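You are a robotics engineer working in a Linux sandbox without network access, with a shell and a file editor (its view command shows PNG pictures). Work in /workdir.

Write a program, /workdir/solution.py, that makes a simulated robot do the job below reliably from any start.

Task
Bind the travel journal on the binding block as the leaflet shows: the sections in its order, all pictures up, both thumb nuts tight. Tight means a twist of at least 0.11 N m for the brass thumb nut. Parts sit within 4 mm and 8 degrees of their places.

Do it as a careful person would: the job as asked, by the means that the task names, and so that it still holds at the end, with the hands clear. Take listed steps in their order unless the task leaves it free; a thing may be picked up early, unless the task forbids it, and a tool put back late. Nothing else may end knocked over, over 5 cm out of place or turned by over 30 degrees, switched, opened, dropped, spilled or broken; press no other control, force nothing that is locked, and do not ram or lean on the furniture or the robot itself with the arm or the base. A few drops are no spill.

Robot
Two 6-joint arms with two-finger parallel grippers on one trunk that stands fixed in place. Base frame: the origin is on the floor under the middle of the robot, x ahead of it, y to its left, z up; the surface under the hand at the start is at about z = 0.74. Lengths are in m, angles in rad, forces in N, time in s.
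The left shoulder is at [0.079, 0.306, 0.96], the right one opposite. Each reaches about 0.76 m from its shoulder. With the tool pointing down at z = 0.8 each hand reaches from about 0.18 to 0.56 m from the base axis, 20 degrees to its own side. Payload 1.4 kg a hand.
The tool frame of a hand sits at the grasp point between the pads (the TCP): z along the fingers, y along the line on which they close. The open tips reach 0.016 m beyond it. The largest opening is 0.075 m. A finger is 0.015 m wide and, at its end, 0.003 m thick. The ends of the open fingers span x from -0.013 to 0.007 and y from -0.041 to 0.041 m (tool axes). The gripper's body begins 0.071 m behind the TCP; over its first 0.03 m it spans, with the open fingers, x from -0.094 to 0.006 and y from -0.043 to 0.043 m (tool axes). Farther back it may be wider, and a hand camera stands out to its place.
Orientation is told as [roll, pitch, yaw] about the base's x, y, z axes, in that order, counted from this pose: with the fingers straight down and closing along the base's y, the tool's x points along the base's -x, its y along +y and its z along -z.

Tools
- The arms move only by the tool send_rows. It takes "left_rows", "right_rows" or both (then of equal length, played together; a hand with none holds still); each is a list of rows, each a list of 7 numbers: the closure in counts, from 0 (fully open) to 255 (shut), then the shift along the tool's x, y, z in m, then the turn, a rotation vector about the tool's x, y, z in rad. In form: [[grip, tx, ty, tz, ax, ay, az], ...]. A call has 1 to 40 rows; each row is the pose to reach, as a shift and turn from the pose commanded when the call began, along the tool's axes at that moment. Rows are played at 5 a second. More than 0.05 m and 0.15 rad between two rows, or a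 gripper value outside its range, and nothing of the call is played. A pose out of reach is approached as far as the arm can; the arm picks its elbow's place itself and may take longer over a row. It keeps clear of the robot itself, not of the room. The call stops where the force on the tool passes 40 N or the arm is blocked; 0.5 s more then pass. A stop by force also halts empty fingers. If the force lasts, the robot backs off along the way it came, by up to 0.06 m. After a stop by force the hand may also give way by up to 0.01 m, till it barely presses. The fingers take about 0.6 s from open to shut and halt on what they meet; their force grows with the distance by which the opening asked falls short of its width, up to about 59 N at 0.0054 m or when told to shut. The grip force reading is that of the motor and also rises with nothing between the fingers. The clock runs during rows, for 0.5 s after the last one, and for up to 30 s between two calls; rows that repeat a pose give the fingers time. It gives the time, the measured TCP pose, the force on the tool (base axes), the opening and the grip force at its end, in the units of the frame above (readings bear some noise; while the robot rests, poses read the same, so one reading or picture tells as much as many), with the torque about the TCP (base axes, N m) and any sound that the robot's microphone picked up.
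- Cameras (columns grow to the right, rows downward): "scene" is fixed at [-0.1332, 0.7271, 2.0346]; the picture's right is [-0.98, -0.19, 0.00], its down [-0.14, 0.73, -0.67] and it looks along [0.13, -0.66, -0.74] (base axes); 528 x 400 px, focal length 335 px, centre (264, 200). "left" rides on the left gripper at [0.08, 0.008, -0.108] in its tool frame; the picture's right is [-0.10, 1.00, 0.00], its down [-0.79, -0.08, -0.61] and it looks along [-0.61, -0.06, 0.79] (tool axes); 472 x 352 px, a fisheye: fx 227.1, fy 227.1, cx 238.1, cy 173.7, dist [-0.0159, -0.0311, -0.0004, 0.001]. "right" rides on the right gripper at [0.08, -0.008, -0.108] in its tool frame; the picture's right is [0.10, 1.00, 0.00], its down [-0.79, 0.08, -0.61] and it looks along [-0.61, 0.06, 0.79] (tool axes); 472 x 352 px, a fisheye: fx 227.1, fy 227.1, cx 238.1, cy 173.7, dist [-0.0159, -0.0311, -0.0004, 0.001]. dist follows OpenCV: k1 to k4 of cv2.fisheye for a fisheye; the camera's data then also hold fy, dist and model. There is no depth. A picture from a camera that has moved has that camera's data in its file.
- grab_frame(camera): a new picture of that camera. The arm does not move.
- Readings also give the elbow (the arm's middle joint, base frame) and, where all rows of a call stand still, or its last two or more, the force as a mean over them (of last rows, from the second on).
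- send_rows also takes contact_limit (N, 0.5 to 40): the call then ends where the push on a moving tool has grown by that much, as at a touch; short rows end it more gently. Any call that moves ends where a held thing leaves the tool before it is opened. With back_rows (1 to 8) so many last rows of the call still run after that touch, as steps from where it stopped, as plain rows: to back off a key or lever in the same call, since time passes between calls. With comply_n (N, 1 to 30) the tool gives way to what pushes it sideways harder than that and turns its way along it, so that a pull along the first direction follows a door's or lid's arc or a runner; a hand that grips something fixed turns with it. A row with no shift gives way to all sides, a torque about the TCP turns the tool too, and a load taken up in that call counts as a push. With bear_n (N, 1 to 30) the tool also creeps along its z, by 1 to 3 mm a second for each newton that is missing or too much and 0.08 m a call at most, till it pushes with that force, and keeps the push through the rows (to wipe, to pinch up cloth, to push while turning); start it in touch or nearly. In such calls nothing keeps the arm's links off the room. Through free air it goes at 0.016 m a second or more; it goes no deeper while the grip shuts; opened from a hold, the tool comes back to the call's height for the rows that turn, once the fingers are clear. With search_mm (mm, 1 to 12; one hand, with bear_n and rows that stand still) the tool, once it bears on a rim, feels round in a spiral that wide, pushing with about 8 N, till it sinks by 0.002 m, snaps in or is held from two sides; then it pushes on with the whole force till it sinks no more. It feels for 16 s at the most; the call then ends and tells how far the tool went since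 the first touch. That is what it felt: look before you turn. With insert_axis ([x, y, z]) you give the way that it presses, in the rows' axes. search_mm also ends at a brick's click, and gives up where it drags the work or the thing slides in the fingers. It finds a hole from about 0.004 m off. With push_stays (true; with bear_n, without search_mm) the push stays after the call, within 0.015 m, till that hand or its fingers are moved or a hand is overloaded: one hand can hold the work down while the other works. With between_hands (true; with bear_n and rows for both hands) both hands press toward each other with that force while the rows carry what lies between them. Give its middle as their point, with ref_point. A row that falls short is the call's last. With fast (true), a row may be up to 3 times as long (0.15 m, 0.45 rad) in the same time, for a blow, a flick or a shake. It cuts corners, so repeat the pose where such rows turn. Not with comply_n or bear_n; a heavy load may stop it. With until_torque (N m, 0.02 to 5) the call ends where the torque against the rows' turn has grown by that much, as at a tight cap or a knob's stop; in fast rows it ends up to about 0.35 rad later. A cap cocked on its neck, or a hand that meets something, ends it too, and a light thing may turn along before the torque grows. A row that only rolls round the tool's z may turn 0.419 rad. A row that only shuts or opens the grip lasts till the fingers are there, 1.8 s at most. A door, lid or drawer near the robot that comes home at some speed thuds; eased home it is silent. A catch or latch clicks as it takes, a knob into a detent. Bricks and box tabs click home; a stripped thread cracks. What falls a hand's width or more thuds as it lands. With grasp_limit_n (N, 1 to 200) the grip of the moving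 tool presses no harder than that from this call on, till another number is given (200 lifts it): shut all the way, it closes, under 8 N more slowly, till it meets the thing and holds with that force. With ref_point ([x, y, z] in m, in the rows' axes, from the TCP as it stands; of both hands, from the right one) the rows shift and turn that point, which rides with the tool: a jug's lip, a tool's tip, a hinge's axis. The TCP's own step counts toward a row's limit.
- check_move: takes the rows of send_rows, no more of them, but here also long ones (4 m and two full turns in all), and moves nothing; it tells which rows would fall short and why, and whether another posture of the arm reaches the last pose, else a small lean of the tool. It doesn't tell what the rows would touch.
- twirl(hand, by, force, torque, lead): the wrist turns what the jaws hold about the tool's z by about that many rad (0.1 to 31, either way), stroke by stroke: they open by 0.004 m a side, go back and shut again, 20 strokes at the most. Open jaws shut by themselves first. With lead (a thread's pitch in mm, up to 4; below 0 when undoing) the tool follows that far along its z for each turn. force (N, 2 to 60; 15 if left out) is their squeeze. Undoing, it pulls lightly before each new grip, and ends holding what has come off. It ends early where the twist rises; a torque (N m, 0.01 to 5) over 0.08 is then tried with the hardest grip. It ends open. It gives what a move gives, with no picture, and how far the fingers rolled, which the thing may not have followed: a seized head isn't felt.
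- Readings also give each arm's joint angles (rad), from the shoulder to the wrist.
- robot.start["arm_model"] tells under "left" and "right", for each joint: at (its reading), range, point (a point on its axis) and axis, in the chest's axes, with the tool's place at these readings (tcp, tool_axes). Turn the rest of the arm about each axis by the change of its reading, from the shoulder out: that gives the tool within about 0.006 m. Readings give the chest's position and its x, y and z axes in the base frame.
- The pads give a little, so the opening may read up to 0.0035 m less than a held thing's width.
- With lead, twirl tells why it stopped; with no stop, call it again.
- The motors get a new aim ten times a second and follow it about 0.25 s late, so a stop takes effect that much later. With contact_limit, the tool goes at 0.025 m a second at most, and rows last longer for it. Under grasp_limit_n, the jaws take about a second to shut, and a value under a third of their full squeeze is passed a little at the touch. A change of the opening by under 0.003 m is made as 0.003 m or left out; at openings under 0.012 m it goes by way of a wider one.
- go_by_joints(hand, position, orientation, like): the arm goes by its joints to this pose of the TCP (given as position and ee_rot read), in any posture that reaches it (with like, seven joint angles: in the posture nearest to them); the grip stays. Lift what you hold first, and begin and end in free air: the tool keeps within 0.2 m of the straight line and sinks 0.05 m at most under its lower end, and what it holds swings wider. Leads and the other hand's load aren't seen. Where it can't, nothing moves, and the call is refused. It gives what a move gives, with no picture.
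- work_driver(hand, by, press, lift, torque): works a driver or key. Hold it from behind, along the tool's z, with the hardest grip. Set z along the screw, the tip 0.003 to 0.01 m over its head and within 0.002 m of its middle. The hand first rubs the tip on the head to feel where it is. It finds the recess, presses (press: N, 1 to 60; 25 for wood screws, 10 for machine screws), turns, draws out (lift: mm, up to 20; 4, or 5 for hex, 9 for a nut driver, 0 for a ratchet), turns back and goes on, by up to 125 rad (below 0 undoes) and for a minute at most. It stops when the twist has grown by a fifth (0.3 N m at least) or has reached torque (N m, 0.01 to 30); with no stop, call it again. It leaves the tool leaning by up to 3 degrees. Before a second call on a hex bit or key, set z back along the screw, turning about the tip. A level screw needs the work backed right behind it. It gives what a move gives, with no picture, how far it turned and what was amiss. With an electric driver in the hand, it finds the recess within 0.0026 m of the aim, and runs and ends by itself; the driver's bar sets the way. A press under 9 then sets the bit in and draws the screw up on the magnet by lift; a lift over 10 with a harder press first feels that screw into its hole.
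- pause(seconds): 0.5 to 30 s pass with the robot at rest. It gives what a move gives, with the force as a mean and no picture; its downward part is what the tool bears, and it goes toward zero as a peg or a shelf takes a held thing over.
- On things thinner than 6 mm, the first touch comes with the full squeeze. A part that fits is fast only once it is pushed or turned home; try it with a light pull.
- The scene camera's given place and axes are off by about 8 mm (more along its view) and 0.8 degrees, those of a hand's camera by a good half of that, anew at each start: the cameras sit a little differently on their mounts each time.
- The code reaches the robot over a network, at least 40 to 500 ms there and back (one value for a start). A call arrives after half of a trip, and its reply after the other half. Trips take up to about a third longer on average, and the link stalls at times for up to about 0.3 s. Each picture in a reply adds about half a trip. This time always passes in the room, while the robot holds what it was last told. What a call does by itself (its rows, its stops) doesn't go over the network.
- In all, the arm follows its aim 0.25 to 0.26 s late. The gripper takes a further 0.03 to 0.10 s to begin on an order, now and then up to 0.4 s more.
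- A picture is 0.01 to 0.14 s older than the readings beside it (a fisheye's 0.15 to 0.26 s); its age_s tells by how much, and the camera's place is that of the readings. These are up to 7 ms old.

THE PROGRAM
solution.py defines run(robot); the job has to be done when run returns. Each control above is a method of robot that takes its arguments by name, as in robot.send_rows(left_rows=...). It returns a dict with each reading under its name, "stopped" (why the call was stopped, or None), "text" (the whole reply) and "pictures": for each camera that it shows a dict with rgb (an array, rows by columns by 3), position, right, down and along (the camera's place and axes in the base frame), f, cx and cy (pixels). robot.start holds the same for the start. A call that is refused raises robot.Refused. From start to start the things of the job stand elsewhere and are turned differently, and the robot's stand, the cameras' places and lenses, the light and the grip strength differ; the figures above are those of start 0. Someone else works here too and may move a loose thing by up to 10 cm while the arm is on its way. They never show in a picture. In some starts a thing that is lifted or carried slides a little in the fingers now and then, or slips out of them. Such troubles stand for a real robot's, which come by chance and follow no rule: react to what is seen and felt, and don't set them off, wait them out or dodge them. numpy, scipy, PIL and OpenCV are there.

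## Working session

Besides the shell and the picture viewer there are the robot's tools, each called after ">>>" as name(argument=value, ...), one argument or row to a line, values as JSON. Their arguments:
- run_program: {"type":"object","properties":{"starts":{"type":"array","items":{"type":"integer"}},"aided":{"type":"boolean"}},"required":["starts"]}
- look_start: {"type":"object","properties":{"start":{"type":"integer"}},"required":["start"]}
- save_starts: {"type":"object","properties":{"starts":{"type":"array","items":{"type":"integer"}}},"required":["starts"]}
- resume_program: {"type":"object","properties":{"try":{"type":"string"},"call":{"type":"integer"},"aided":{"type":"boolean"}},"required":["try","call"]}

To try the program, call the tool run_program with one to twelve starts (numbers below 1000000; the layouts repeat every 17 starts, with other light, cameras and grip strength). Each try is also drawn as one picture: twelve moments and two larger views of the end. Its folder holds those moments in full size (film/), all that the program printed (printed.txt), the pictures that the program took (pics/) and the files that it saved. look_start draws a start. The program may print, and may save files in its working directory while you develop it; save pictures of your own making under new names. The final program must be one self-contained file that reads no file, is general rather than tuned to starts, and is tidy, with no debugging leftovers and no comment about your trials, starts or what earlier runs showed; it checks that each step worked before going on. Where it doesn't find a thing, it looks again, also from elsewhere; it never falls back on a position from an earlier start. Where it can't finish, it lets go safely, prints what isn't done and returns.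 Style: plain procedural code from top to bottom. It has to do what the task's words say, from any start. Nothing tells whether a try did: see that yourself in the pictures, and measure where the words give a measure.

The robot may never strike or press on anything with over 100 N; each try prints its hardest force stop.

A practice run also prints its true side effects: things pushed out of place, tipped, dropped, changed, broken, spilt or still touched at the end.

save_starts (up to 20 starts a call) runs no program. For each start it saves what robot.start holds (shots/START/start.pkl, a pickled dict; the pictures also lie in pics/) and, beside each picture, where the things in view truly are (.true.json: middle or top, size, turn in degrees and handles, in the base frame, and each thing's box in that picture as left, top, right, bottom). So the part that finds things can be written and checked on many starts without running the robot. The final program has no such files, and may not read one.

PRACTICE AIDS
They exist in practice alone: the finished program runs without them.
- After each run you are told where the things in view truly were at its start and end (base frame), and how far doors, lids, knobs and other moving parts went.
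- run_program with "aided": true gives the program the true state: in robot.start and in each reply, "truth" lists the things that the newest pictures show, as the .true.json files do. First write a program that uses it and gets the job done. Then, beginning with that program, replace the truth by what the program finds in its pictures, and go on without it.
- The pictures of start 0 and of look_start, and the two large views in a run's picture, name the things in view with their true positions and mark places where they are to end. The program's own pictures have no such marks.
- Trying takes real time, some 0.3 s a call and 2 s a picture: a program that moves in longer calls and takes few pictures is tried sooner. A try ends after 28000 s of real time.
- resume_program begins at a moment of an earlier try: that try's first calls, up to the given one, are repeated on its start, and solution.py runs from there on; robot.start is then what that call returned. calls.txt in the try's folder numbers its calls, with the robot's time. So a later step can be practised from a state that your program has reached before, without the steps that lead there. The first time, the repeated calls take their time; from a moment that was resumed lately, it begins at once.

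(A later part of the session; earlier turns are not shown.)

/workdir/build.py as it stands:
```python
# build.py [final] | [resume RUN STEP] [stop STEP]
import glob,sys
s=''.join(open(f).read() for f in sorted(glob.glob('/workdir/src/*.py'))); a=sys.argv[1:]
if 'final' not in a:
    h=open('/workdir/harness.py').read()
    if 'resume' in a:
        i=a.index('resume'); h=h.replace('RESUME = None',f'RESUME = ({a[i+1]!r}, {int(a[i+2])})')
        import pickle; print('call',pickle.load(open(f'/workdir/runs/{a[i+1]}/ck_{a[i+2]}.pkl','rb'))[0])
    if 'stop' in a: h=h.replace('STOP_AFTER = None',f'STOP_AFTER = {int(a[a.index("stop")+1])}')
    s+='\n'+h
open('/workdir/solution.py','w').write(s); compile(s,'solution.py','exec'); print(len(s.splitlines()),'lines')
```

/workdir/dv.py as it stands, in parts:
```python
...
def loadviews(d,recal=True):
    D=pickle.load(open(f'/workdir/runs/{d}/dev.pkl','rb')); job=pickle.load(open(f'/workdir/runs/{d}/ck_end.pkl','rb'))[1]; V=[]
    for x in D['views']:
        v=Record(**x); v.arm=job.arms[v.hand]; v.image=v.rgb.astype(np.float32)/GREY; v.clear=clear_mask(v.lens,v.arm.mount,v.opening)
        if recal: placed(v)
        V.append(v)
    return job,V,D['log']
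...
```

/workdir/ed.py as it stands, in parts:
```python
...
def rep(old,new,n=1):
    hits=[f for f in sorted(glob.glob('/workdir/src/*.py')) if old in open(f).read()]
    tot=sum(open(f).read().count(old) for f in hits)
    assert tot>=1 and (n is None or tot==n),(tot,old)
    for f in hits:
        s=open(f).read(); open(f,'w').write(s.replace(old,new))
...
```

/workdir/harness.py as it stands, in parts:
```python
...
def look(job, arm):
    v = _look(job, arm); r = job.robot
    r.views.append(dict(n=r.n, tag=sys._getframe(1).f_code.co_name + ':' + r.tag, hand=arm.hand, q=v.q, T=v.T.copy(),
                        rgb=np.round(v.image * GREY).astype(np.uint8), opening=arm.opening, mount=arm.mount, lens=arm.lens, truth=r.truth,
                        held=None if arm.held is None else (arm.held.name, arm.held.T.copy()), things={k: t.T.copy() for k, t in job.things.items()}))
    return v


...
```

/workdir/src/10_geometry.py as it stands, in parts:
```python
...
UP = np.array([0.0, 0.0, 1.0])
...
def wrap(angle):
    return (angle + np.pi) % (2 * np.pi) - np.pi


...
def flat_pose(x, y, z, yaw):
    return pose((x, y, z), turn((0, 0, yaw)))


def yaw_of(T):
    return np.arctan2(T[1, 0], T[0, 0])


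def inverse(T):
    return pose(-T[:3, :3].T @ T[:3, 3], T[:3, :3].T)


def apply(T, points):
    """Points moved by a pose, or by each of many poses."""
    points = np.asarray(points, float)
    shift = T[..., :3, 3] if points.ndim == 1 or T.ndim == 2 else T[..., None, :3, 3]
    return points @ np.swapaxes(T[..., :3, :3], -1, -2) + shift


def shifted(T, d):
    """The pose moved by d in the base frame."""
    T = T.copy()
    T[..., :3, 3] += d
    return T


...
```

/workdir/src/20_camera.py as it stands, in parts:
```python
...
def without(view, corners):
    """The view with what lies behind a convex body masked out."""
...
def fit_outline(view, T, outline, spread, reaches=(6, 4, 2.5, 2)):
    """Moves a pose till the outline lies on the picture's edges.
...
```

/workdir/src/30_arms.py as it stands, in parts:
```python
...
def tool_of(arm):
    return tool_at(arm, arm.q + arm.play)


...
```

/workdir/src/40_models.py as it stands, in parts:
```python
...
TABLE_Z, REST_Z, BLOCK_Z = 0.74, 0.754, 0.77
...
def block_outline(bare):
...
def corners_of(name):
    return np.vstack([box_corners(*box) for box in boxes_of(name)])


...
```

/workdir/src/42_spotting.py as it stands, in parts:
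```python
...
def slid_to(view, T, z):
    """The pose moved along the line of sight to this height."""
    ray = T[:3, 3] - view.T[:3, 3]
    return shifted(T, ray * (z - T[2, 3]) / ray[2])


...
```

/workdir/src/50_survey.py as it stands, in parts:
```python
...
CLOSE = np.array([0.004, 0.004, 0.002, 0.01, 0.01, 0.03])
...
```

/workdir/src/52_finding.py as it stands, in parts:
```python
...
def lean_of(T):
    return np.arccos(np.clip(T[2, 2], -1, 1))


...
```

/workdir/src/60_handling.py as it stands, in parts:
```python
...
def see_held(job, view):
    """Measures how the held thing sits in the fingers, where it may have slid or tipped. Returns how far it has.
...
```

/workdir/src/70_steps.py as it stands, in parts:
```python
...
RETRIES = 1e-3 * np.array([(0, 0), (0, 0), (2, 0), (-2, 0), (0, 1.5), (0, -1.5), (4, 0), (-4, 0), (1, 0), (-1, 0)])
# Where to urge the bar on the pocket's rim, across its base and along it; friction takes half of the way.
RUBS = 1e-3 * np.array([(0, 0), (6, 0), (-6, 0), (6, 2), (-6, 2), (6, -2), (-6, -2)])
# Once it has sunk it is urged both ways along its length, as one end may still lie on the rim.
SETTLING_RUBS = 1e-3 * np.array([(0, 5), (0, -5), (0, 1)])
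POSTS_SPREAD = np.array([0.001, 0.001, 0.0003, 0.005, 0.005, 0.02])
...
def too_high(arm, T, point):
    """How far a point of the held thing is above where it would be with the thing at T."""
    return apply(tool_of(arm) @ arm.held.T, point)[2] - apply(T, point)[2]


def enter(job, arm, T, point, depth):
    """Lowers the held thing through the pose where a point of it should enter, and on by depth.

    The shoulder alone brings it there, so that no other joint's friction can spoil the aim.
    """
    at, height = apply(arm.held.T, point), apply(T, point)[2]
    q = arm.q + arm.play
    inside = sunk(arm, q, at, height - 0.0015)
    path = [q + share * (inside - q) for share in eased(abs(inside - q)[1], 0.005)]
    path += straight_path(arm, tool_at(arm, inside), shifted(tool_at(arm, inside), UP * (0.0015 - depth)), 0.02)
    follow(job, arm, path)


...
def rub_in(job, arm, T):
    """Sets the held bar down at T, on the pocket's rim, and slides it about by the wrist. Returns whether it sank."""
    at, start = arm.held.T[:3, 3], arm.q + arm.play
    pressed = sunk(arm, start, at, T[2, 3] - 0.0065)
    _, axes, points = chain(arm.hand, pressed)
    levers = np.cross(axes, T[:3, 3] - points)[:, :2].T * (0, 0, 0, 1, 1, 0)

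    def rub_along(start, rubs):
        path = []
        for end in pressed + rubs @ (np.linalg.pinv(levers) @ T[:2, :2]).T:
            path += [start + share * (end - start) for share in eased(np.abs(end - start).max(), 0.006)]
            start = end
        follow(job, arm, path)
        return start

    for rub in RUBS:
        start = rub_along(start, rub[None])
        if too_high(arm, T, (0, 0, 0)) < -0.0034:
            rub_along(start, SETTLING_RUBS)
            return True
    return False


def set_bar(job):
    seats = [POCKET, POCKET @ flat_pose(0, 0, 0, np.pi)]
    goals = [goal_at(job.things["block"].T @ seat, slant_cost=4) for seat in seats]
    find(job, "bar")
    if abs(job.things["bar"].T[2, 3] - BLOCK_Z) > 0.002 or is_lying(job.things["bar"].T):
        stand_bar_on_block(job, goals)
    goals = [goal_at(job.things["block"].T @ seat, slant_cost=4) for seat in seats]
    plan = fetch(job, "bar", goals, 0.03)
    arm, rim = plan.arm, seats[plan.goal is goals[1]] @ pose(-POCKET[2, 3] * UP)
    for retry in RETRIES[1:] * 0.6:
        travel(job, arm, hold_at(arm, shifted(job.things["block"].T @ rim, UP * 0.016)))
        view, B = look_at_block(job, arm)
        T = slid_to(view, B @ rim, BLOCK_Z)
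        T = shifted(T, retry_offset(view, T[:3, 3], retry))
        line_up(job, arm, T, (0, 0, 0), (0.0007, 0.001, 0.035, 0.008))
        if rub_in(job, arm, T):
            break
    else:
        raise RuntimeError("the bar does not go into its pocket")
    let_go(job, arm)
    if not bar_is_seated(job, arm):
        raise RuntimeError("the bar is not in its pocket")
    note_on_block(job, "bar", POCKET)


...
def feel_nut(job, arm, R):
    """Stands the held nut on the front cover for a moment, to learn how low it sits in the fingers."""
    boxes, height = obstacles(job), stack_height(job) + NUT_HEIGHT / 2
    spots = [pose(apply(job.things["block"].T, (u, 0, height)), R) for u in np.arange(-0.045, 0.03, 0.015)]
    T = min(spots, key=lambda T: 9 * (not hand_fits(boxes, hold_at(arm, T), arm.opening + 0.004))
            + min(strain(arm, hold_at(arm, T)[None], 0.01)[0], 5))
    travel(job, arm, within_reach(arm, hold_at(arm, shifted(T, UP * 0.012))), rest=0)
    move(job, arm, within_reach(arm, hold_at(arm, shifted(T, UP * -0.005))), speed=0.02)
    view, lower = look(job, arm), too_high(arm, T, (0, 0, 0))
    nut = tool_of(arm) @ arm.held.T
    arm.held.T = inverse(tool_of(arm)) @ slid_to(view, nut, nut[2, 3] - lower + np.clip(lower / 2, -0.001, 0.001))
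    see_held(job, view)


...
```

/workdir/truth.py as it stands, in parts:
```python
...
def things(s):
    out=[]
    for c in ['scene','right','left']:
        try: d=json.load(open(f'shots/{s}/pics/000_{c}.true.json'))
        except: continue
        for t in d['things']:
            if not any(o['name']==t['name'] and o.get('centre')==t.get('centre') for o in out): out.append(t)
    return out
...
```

```bash
cd /workdir && cat > t54.py <<'E'
from dv import *
for d in sys.argv[1:]:
    job,V,log=loadviews(d,False)
    print(d)
    for v in V:
        if v.held and v.held[0]=='bar' and 'look_at_block' in v.tag and v.truth:
            tb=[t for t in v.truth if 'bar' in t['name'] and 'centre' in t]; tk=[t for t in v.truth if 'block' in t['name'] and 'centre' in t]
            if not tb or not tk: continue
            tb,tk=tb[0],tk[0]
            arm=v.arm; name,H=v.held
            tool=v.T@inverse(v.mount)
            # next view's held = after see_held
            nxt=[w for w in V if w.n>v.n][0]
            H2=nxt.held[1] if nxt.held and nxt.held[0]=='bar' else H
            bar=tool@H2
            B0=v.things['block']
            fit=fit_outline(without(v,apply(bar,corners_of('bar'))),B0,block_outline(True),CLOSE,(5,3,2,2))
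            B=slid_to(v,fit.T,BLOCK_Z)
            Bt=flat_pose(*tk['centre'][:2],0.77,np.radians(tk['yaw']))
            if abs(wrap(yaw_of(Bt)-yaw_of(B)))>2: Bt=Bt@flat_pose(0,0,0,np.pi)
            est=apply(inverse(B),apply(bar,(0,0,0.0295))); tr=apply(inverse(Bt),tb['centre'])
            dy=np.degrees(yaw_of(bar)-yaw_of(B))-(tb['yaw']-tk['yaw'])
            print(v.n,'est-true',np.round((est-tr)*1e3,1),'dyaw %.1f'%((dy+45)%90-45),'tilt',tb['tilt'],'lean %.1f'%np.degrees(lean_of(bar)),'blk z %.1f'%(fit.T[2,3]*1e3),'s %.2f'%fit.support,'H',np.round(H2[:3,3]*1e3,1))
E
python t54.py 032_start8 032_start3 032_start15 031_start16 032_start1 032_start10 032_start7 032_start11 031_start0 031_start2
```

```text
032_start8
55 est-true [1.1 0.2 0.5] dyaw 0.3 tilt 2 lean 1.2 blk z 770.5 s 0.82 H [19.9 -0.3 45.1]
73 est-true [ 1.3  0.3 -1.5] dyaw -0.4 tilt 1 lean 0.5 blk z 769.8 s 0.82 H [ 3.4 -0.2 49.5]
88 est-true [ 1.2  0.7 -2.4] dyaw -1.3 tilt 1 lean 0.3 blk z 769.8 s 0.82 H [ 3.5 -0.4 49.5]
100 est-true [ 1.6  0.5 -2.8] dyaw -1.3 tilt 1 lean 0.4 blk z 769.5 s 0.82 H [ 3.7 -0.4 49.5]
112 est-true [ 1.7  0.3 -1.7] dyaw -0.6 tilt 1 lean 0.6 blk z 769.8 s 0.81 H [ 3.2 -0.5 49.5]
123 est-true [ 1.6  0.1 -1.4] dyaw -1.2 tilt 1 lean 0.3 blk z 770.1 s 0.84 H [ 2.9 -0.6 49.6]
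134 est-true [ 1.5  0.4 -2.3] dyaw -1.1 tilt 1 lean 0.2 blk z 770.0 s 0.80 H [ 2.9 -0.6 49.5]
146 est-true [ 0.3  0.3 -1. ] dyaw -0.9 tilt 1 lean 0.3 blk z 770.6 s 0.84 H [ 2.7 -0.6 49.6]
159 est-true [ 0.6  0.5 -2.6] dyaw -0.9 tilt 1 lean 0.2 blk z 770.0 s 0.87 H [ 2.7 -0.6 49.6]
032_start3
51 est-true [0.8 0.2 0.2] dyaw -1.0 tilt 1 lean 0.7 blk z 769.5 s 0.97 H [10.6  0.1 49.3]
66 est-true [0.6 2.2 0.4] dyaw -0.1 tilt 0 lean 0.7 blk z 769.4 s 0.82 H [ 4.1 -0.2 50.5]
82 est-true [ 0.7  1.2 -0. ] dyaw -0.5 tilt 1 lean 0.4 blk z 769.3 s 0.82 H [ 3.6 -0.2 50.6]
98 est-true [1.6 1.9 0. ] dyaw 0.0 tilt 0 lean 0.5 blk z 769.3 s 0.84 H [ 3.5 -0.2 50.6]
108 est-true [ 1.1  1.7 -0.6] dyaw -0.0 tilt 0 lean 0.6 blk z 769.4 s 0.81 H [ 3.4 -0.2 50.6]
119 est-true [ 1.   1.9 -1. ] dyaw 0.0 tilt 1 lean 0.5 blk z 769.4 s 0.84 H [ 3.4 -0.2 50.6]
032_start15
51 est-true [-0.1 -0.5  1.1] dyaw 0.8 tilt 1 lean 0.8 blk z 770.1 s 0.87 H [19.6 -0.3 44.1]
66 est-true [-1.9  0.3  3.7] dyaw 2.6 tilt 1 lean 0.4 blk z 769.6 s 0.84 H [16.   0.2 47.1]
81 est-true [-1.3  0.3  3. ] dyaw 3.6 tilt 1 lean 0.8 blk z 769.4 s 0.83 H [15.6 -0.1 47.3]
97 est-true [-1.7  0.3  3.3] dyaw 2.3 tilt 0 lean 0.3 blk z 769.7 s 0.84 H [15.3  0.2 47.3]
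109 est-true [-0.5  0.3  3. ] dyaw 2.5 tilt 1 lean 0.3 blk z 768.9 s 0.81 H [15.3  0.4 47.3]
125 est-true [-0.   0.2  2.4] dyaw 1.6 tilt 2 lean 0.5 blk z 769.3 s 0.83 H [14.8  0.6 47.5]
135 est-true [-0.3  0.8  2.6] dyaw 1.4 tilt 2 lean 0.7 blk z 769.2 s 0.86 H [14.9  0.4 47.5]
146 est-true [ 0.4 -0.2  3.2] dyaw 1.8 tilt 2 lean 0.5 blk z 769.3 s 0.81 H [14.7  0.4 47.6]
158 est-true [-0.5  0.   3.3] dyaw 0.4 tilt 2 lean 0.2 blk z 770.2 s 0.83 H [14.6  0.5 47.6]
169 est-true [0.2 0.3 2.9] dyaw 0.7 tilt 3 lean 0.4 blk z 769.5 s 0.83 H [14.4  0.5 47.7]
195 est-true [ 0.4 -0.6  1.6] dyaw -0.2 tilt 1 lean 1.2 blk z 770.3 s 0.92 H [ 9.6  0.1 49.2]
209 est-true [0.7 0.  0.3] dyaw 0.0 tilt 1 lean 0.7 blk z 770.0 s 0.85 H [ 9.4  0.1 48.5]
031_start16
53 est-true [4.3 1.4 2.5] dyaw 1.6 tilt 1 lean 0.9 blk z 771.7 s 0.96 H [21.2 -0.4 44.3]
69 est-true [-0.3  0.5  0.4] dyaw 1.0 tilt 1 lean 0.2 blk z 768.6 s 0.99 H [ 5.2 -0.4 50.7]
79 est-true [0.6 0.  0.1] dyaw 1.1 tilt 0 lean 0.2 blk z 768.9 s 1.00 H [ 5.2 -0.4 50.7]
89 est-true [ 0.3  0.7 -0.3] dyaw 0.8 tilt 0 lean 0.2 blk z 769.0 s 0.99 H [ 5.2 -0.4 50.7]
99 est-true [ 0.2  0.4 -0.2] dyaw 0.2 tilt 0 lean 0.2 blk z 769.3 s 0.99 H [ 5.2 -0.4 50.7]
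032_start1
51 est-true [-1.3 -0.5  1.7] dyaw 0.4 tilt 0 lean 0.6 blk z 770.9 s 0.94 H [ 4.2 -0.2 50.7]
66 est-true [-1.4  0.2  0.8] dyaw 0.9 tilt 0 lean 0.3 blk z 771.1 s 0.83 H [ 3.1 -0.2 49.7]
032_start10
54 est-true [ 4.1 -2.3 -3.4] dyaw 0.9 tilt 2 lean 1.2 blk z 771.3 s 0.80 H [ 7.1  0.3 51.4]
71 est-true [ 0.7  1.  -0.5] dyaw 0.9 tilt 0 lean 0.2 blk z 769.4 s 0.86 H [ 2.5 -0.1 48.6]
032_start7
52 est-true [ 0.1 -0.4  0.6] dyaw -0.5 tilt 1 lean 0.6 blk z 769.7 s 0.92 H [20.8  0.2 43.8]
68 est-true [ 0.3 -0.1 -0.9] dyaw 0.1 tilt 2 lean 0.3 blk z 770.1 s 0.78 H [10.8  0.2 49.1]
032_start11
55 est-true [-1.4  0.1  1. ] dyaw -0.7 tilt 3 lean 0.8 blk z 772.5 s 0.94 H [13.7  0.4 47.8]
71 est-true [0.4 0.5 0.8] dyaw 0.7 tilt 0 lean 0.4 blk z 770.4 s 0.97 H [ 4.1  0.1 50.6]
031_start0
52 est-true [-0.3  1.  -0.7] dyaw -0.5 tilt 1 lean 0.9 blk z 769.2 s 0.85 H [26.3  0.1 40.1]
70 est-true [-1.2  0.3 -2.1] dyaw -0.0 tilt 1 lean 0.4 blk z 770.3 s 0.97 H [-12.1  -0.2  48.8]
031_start2
51 est-true [ 0.4  0.8 -0.4] dyaw -0.4 tilt 1 lean 0.4 blk z 770.8 s 0.83 H [14.4 -0.  47.8]
70 est-true [0.2 0.9 0.2] dyaw 0.2 tilt 2 lean 2.0 blk z 768.2 s 0.99 H [-12.5  -0.6  49.4]
98 est-true [ 0.7  0.8 -1.3] dyaw -1.5 tilt 2 lean 1.2 blk z 769.2 s 0.94 H [14.7 -0.1 47.5]
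112 est-true [ 1.   0.9 -1.5] dyaw 1.1 tilt 0 lean 0.6 blk z 768.6 s 0.97 H [14.5 -0.3 47.8]
```

```bash
cd /workdir && awk '$1>=50 && $1<=135' runs/032_start8/trace.txt | cut -c1-150 | awk '{$2="";print}' | grep -v "see \|fit_outline" | tr '\n' ';' | sed 's/too_high -> /h/g; s/  */ /g' | cut -c1-3500; grep -n "BAR_\|POCKET\|def post_edges" -r src/40_models.py
```

```text
50 shut -> 40.9;52 see_held -> 0.001378;52 pick -> True;55 see_held -> 0.0007104;55 look_at_block -> (,<496.4 91.2 770.4 y-84.5 l0.0>);55 put_down;57 see_held -> 0.0001903;60 plan_move -> L c0.1 p[ 0. 0. 40.] t8 r0 y-0;60 pick bar L c0.1 p[ 0. 0. 40.] t8 r0 y-0;64 fit_small -> fit s0.90 v1.00 m0.90 <493.1 89.2 770.5 y-131.5 l0.3>;64 feel_floor -> <492.9 89.0 770.0 y-131.5 l0.3>;68 settle -> 0.9466;69 shut -> 40.9;71 see_held -> 0.001086;71 pick -> True;73 see_held -> 0.0002282;73 look_at_block -> (,<497.3 90.0 769.8 y-84.5 l0.0>);79 settle -> 0.38;80 h-0.001661;81 h-0.002604;82 h-0.002464;83 h-0.00253;84 h-0.001965;85 h-0.002475;86 h-0.002375;86 rub_in -> False;88 see_held -> 0.0003752;88 look_at_block -> (,<496.6 90.3 769.7 y-84.6 l0.0>);91 settle -> 0.8125;92 h-0.001297;93 h-0.002233;94 h-0.002484;95 h-0.002127;96 h-0.002016;97 h-0.002134;98 h-0.002053;98 rub_in -> False;100 see_held -> 0.0005506;100 look_at_block -> (,<495.9 90.5 769.4 y-84.5 l0.0>);103 settle -> 0.5592;104 h-0.002073;105 h-0.002152;106 h-0.001996;107 h-0.0021;108 h-0.001996;109 h-0.0021;110 h-0.001992;110 rub_in -> False;112 see_held -> 0.0006414;112 look_at_block -> (,<496.5 90.3 769.7 y-84.6 l0.0>);114 settle -> 0.1994;115 h-0.001905;116 h-0.001762;117 h-0.001636;118 h-0.001705;119 h-0.002436;120 h-0.002072;121 h-0.001998;121 rub_in -> False;123 see_held -> 0.0004382;123 look_at_block -> (,<496.9 90.1 770.0 y-84.6 l0.0>);125 settle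 -> 0.9613;126 h-0.002085;127 h-0.003062;128 h-0.002726;129 h-0.003276;130 h-0.003092;131 h-0.003256;132 h-0.002725;132 rub_in -> False;134 see_held -> 0.0002442;134 look_at_block -> (,<497.0 91.0 770.0 y-84.6 l0.0>);
70:POCKET = pose((-0.073, 0, -0.004))
71:POCKET_HALF = np.array([0.0099, 0.028])
88:            (u, _, _), (du, dv) = POCKET[:3, 3], POCKET_HALF
103:BAR_HALF, BAR_THICKNESS = np.array([0.009, 0.027]), 0.004
124:def post_edges(eye, lowest):
137:    face, back = (BAR_THICKNESS, 0) if eye[2] > 0 else (0, BAR_THICKNESS)
138:    for edge in box_edges(-BAR_HALF[0], BAR_HALF[0], -BAR_HALF[1], BAR_HALF[1], face, 1, like_shiny, trim=0.0025):
181:        return [(np.r_[-BAR_HALF, 0], np.r_[BAR_HALF, BAR_THICKNESS])] + [
```

```bash
cd /workdir && cat ed.py && cat > e15.py <<'E'
from ed import *
rep('''# Where to urge the bar on the pocket's rim, across its base and along it; friction takes half of the way.
RUBS = 1e-3 * np.array([(0, 0), (6, 0), (-6, 0), (6, 2), (-6, 2), (6, -2), (-6, -2)])
''','''# How to urge the bar on the pocket's rim: across its base, along it and round; friction takes half of the way.
RUBS = 1e-3 * np.array([(0, 0, 0)] + [(across, along, twist) for along, twist in (
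    (0, 0), (2, 0), (-2, 0), (0, 32), (0, -32), (3.5, 0), (-3.5, 0)) for across in (6, -6)])
''')
rep('''np.array([(0, 5), (0, -5), (0, 1)])''','''np.array([(0, 5, 0), (0, -5, 0), (0, 1, 0)])''')
rep('''    levers = np.cross(axes, T[:3, 3] - points)[:, :2].T * (0, 0, 0, 1, 1, 0)
''','''    levers = np.c_[np.cross(axes, T[:3, 3] - points)[:, :2], np.array(axes)[:, 2]].T * (0, 0, 0, 1, 1, 1)
''')
rep('''(np.linalg.pinv(levers) @ T[:2, :2]).T''','''(np.linalg.pinv(levers) @ T[:3, :3]).T''')
rep('''    for retry in RETRIES[1:] * 0.6:
''','''    for retry in RETRIES[:6]:
''')
rep('''        if rub_in(job, arm, T):
            break
''','''        if rub_in(job, arm, T):
            break
        feel_height(job, arm, shifted(T, UP * -0.0017))
''')
rep('''    view, lower = look(job, arm), too_high(arm, T, (0, 0, 0))
    nut = tool_of(arm) @ arm.held.T
    arm.held.T = inverse(tool_of(arm)) @ slid_to(view, nut, nut[2, 3] - lower + np.clip(lower / 2, -0.001, 0.001))
    see_held(job, view)
''','''    feel_height(job, arm, T)
''')
rep('''def enter(job, arm, T, point, depth):''','''def feel_height(job, arm, T):
    """Learns how low a part sits in the fingers while they press it on something that keeps it at the height of T."""
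    view, lower = look(job, arm), too_high(arm, T, (0, 0, 0))
    part = tool_of(arm) @ arm.held.T
    arm.held.T = inverse(tool_of(arm)) @ slid_to(view, part, part[2, 3] - lower + np.clip(lower / 2, -0.001, 0.001))
    see_held(job, view)


def enter(job, arm, T, point, depth):''')
E
python e15.py && python build.py && python -c "import solution" && sed -n 1,40p src/90_run.py && cat src/80_screwing.py
```

```text
import glob
def rep(old,new,n=1):
    hits=[f for f in sorted(glob.glob('/workdir/src/*.py')) if old in open(f).read()]
    tot=sum(open(f).read().count(old) for f in hits)
    assert tot>=1 and (n is None or tot==n),(tot,old)
    for f in hits:
        s=open(f).read(); open(f,'w').write(s.replace(old,new))
def fn(name,new):
    """replace a whole top-level function"""
    import re
    for f in sorted(glob.glob('/workdir/src/*.py')):
        s=open(f).read(); m=re.search(r'^def %s\(.*?(?=\n\n\n|\n*\Z)'%name,s,re.S|re.M)
        if m:
            t=s[:m.start()]+new.strip('\n')+s[m.end():] if new else s[:m.start()].rstrip('\n')+s[m.end():]
            open(f,'w').write(t); return
    raise KeyError(name)
2805 lines


# ---------------------------------------------------------------- the job

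def binding_steps(job):
    """The leaflet's steps: what each brings about, its routine and the routine's arguments."""
    return ([("the post bar in its pocket", set_bar)]
            + [("the %s %s laid on" % (name, "section" if name in SECTION_PAINTS else "cover"), lay_plate, name)
               for name in ["back"] + job.order + ["front"]]
            + [("the %s on" % name, put_washer, name, hole) for name, hole in zip(WASHERS, HOLES)]
            + [("the %s on" % name, put_nut, name, hole) for name, hole in zip(NUTS, HOLES)]
            + [("the stack evened up", square_stack)]
            + [("the %s tight" % name, tighten, name) for name in 2 * NUTS]
            + [("the stack evened up again", square_stack)])


def clear_away(job):
    free_hands(job)
    for arm in job.arms.values():
        park(job, arm)


def run(robot):
    job = new_job(robot)
    steps = [("the whole binding",)]
    try:
        persist(job, survey)
        steps = binding_steps(job)
        while steps:
            persist(job, *steps[0][1:])
            steps.pop(0)
        print("The journal is bound.")
    except RuntimeError as error:
        print("Stopped, as %s. Not done: %s." % (error, "; ".join(step[0] for step in steps)))
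    try:
        persist(job, clear_away)
    except RuntimeError as error:
        print("The hands are not clear, as %s." % error)


# ---------------------------------------------------------------- screwing the nuts down

THREAD_PITCH, NUT_GAP = 0.001, 0.026
LIGHT_GRIP, FIRM_GRIP = 15, 55
SEATED_TWIST, TIGHT_TWIST = 0.105, 0.27


def round_nut(middle, yaw, tilt):
    """The tool pose with the fingertips on both sides of a nut."""
    return grasp(middle, yaw, tilt, 0, 2 * NUT_RADIUS, lowest=middle[2] - 0.0038).T


def plan_strokes(job, name):
    """The arm, tilt and range of yaws for the longest stroke round a nut."""
    middle, options = job.things[name].T[:3, 3], []
    boxes = obstacles(job, [name] + WASHERS)
    for arm in job.arms.values():
        yaws = bearing(arm, middle)[0] + np.arange(-2.4, 2.41, 0.06)
        for tilt in np.radians((0, 7, 14, 21, 28, 35)):
            poses = np.array([round_nut(middle - 0.004 * UP, yaw, tilt) for yaw in yaws])
            joints, room = room_at(arm, poses, NUT_GAP)
            able = (room > 0.03) & (joints[:, 2] > JOINT_LOW[2] + 0.3) & (room_at(arm, shifted(poses, 0.028 * UP), NUT_GAP)[1] > -0.04)
            able &= [fits and hand_fits(boxes, T, NUT_GAP, 0.001) for fits, T in zip(able, poses)]
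            ends = np.flatnonzero(np.diff(np.r_[0, able, 0])).reshape(-1, 2)
            options += [Record(arm=arm, tilt=tilt, low=yaws[a], high=yaws[b - 1]) for a, b in ends]
    plan = max(options, key=lambda option: option.high - option.low - 2 * option.tilt, default=None)
    if plan is None or plan.high - plan.low < 0.7:
        raise RuntimeError("no hand can turn the %s" % name)
    return plan


def swing(job, plan, middle, start, end, rest=1):
    """Turns the hand round the nut. Returns the twist against a clockwise turn that is felt at the end.

    The wrist lags behind the arm's other joints, so the hand goes slowly where the wrist has much to do.
    """
    arm, yaws = plan.arm, np.linspace(start, end, 25)
    joints = joints_at(arm, np.array([round_nut(middle, yaw, plan.tilt) for yaw in yaws]))
    lagging = np.c_[joints[1:, :3], joints[:-1, 3:]]
    strays = np.linalg.norm((forward(arm.hand, joints[1:]) - forward(arm.hand, lagging))[:, :3, 3], axis=1)
    rows = np.r_[0, np.cumsum(np.maximum(strays / 0.007, abs(yaws[1] - yaws[0]) / 0.14))]
    path = [joints_at(arm, round_nut(middle, yaw, plan.tilt)) for yaw in np.interp(eased(rows[-1], 1) * rows[-1], rows, yaws)]
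    follow(job, arm, path, rest)
    return arm.twist


def grip_nut(job, plan, name, middle, yaw, force):
    """Centres the open fingers on the nut by sight and shuts them. Returns the nut's middle."""
    arm = plan.arm
    fit = fit_outline(look(job, arm), pose(middle), nut_outline, (0.003, 0.003, 0.0003, 0.003, 0.003, 1), (6, 4, 2.5, 2))
    if fit.support > 0.5:
        middle = np.r_[fit.T[:2, 3], middle[2]]
    settle(job, arm, round_nut(middle, yaw, plan.tilt), PAD_POINT, (0.001, 0.001, 0.03, 0.1), 2)
    set_grip(job, arm, 0, force, 6)
    if not grips(arm, 2 * NUT_RADIUS):
        raise RuntimeError("the fingers missed the %s" % name)
    return middle


def tighten(job, name):
    """Runs a nut down with a light grip, which slips once it is seated, and tightens it with a firm one."""
    find_block(job)
    plan, thing = plan_strokes(job, name), job.things[name]
    arm, middle = plan.arm, thing.T[:3, 3].copy()
    seated_z = BLOCK_Z + stack_height(job) + WASHER_HEIGHT + NUT_HEIGHT / 2 - 0.0007
    arm.gap = NUT_GAP
    travel(job, arm, shifted(round_nut(middle, plan.high, plan.tilt), UP * 0.02))
    fit = fit_small(look(job, arm), thing.T, "nut", STANDING * (1, 1, 0.2, 1, 1, 1))
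    if fit.support < 0.5:
        raise RuntimeError("the %s is not to be seen on its post" % name)
    middle[:2] = fit.T[:2, 3]
    move(job, arm, *(shifted(round_nut(middle, plan.high, plan.tilt), UP * z) for z in (0.014, 0)), speed=0.03)
    seated, turned, twist = False, 0.0, 0.0
    while twist < TIGHT_TWIST:
        if turned > 11 * 2 * np.pi:
            raise RuntimeError("the %s does not get tight" % name)
        seated = seated or middle[2] <= seated_z + 0.0001
        middle = grip_nut(job, plan, name, middle, plan.high, FIRM_GRIP if seated else LIGHT_GRIP)
        yaw = plan.high
        if seated:
            while twist < TIGHT_TWIST and yaw > plan.low + 0.07:
                step = min(0.07 if twist > SEATED_TWIST or yaw == plan.high else 0.14, yaw - plan.low)
                twist, yaw = swing(job, plan, middle, yaw, yaw - step, rest=2), yaw - step
        else:
            seated, yaw = swing(job, plan, middle, yaw, plan.low) > SEATED_TWIST, plan.low
        set_grip(job, arm, NUT_GAP, rows=3)
        turned += plan.high - yaw
        middle[2] = max(middle[2] - THREAD_PITCH * (plan.high - yaw) / (2 * np.pi), seated_z)
        note_on_block(job, name, pose(np.r_[thing.on_block[:2, 3], middle[2] - BLOCK_Z]))
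        if twist < TIGHT_TWIST:
            swing(job, plan, middle, yaw, plan.high)
    note_on_block(job, name, pose(np.r_[thing.on_block[:2, 3], seated_z - BLOCK_Z]))
    lift(job, arm, 0.025)
```

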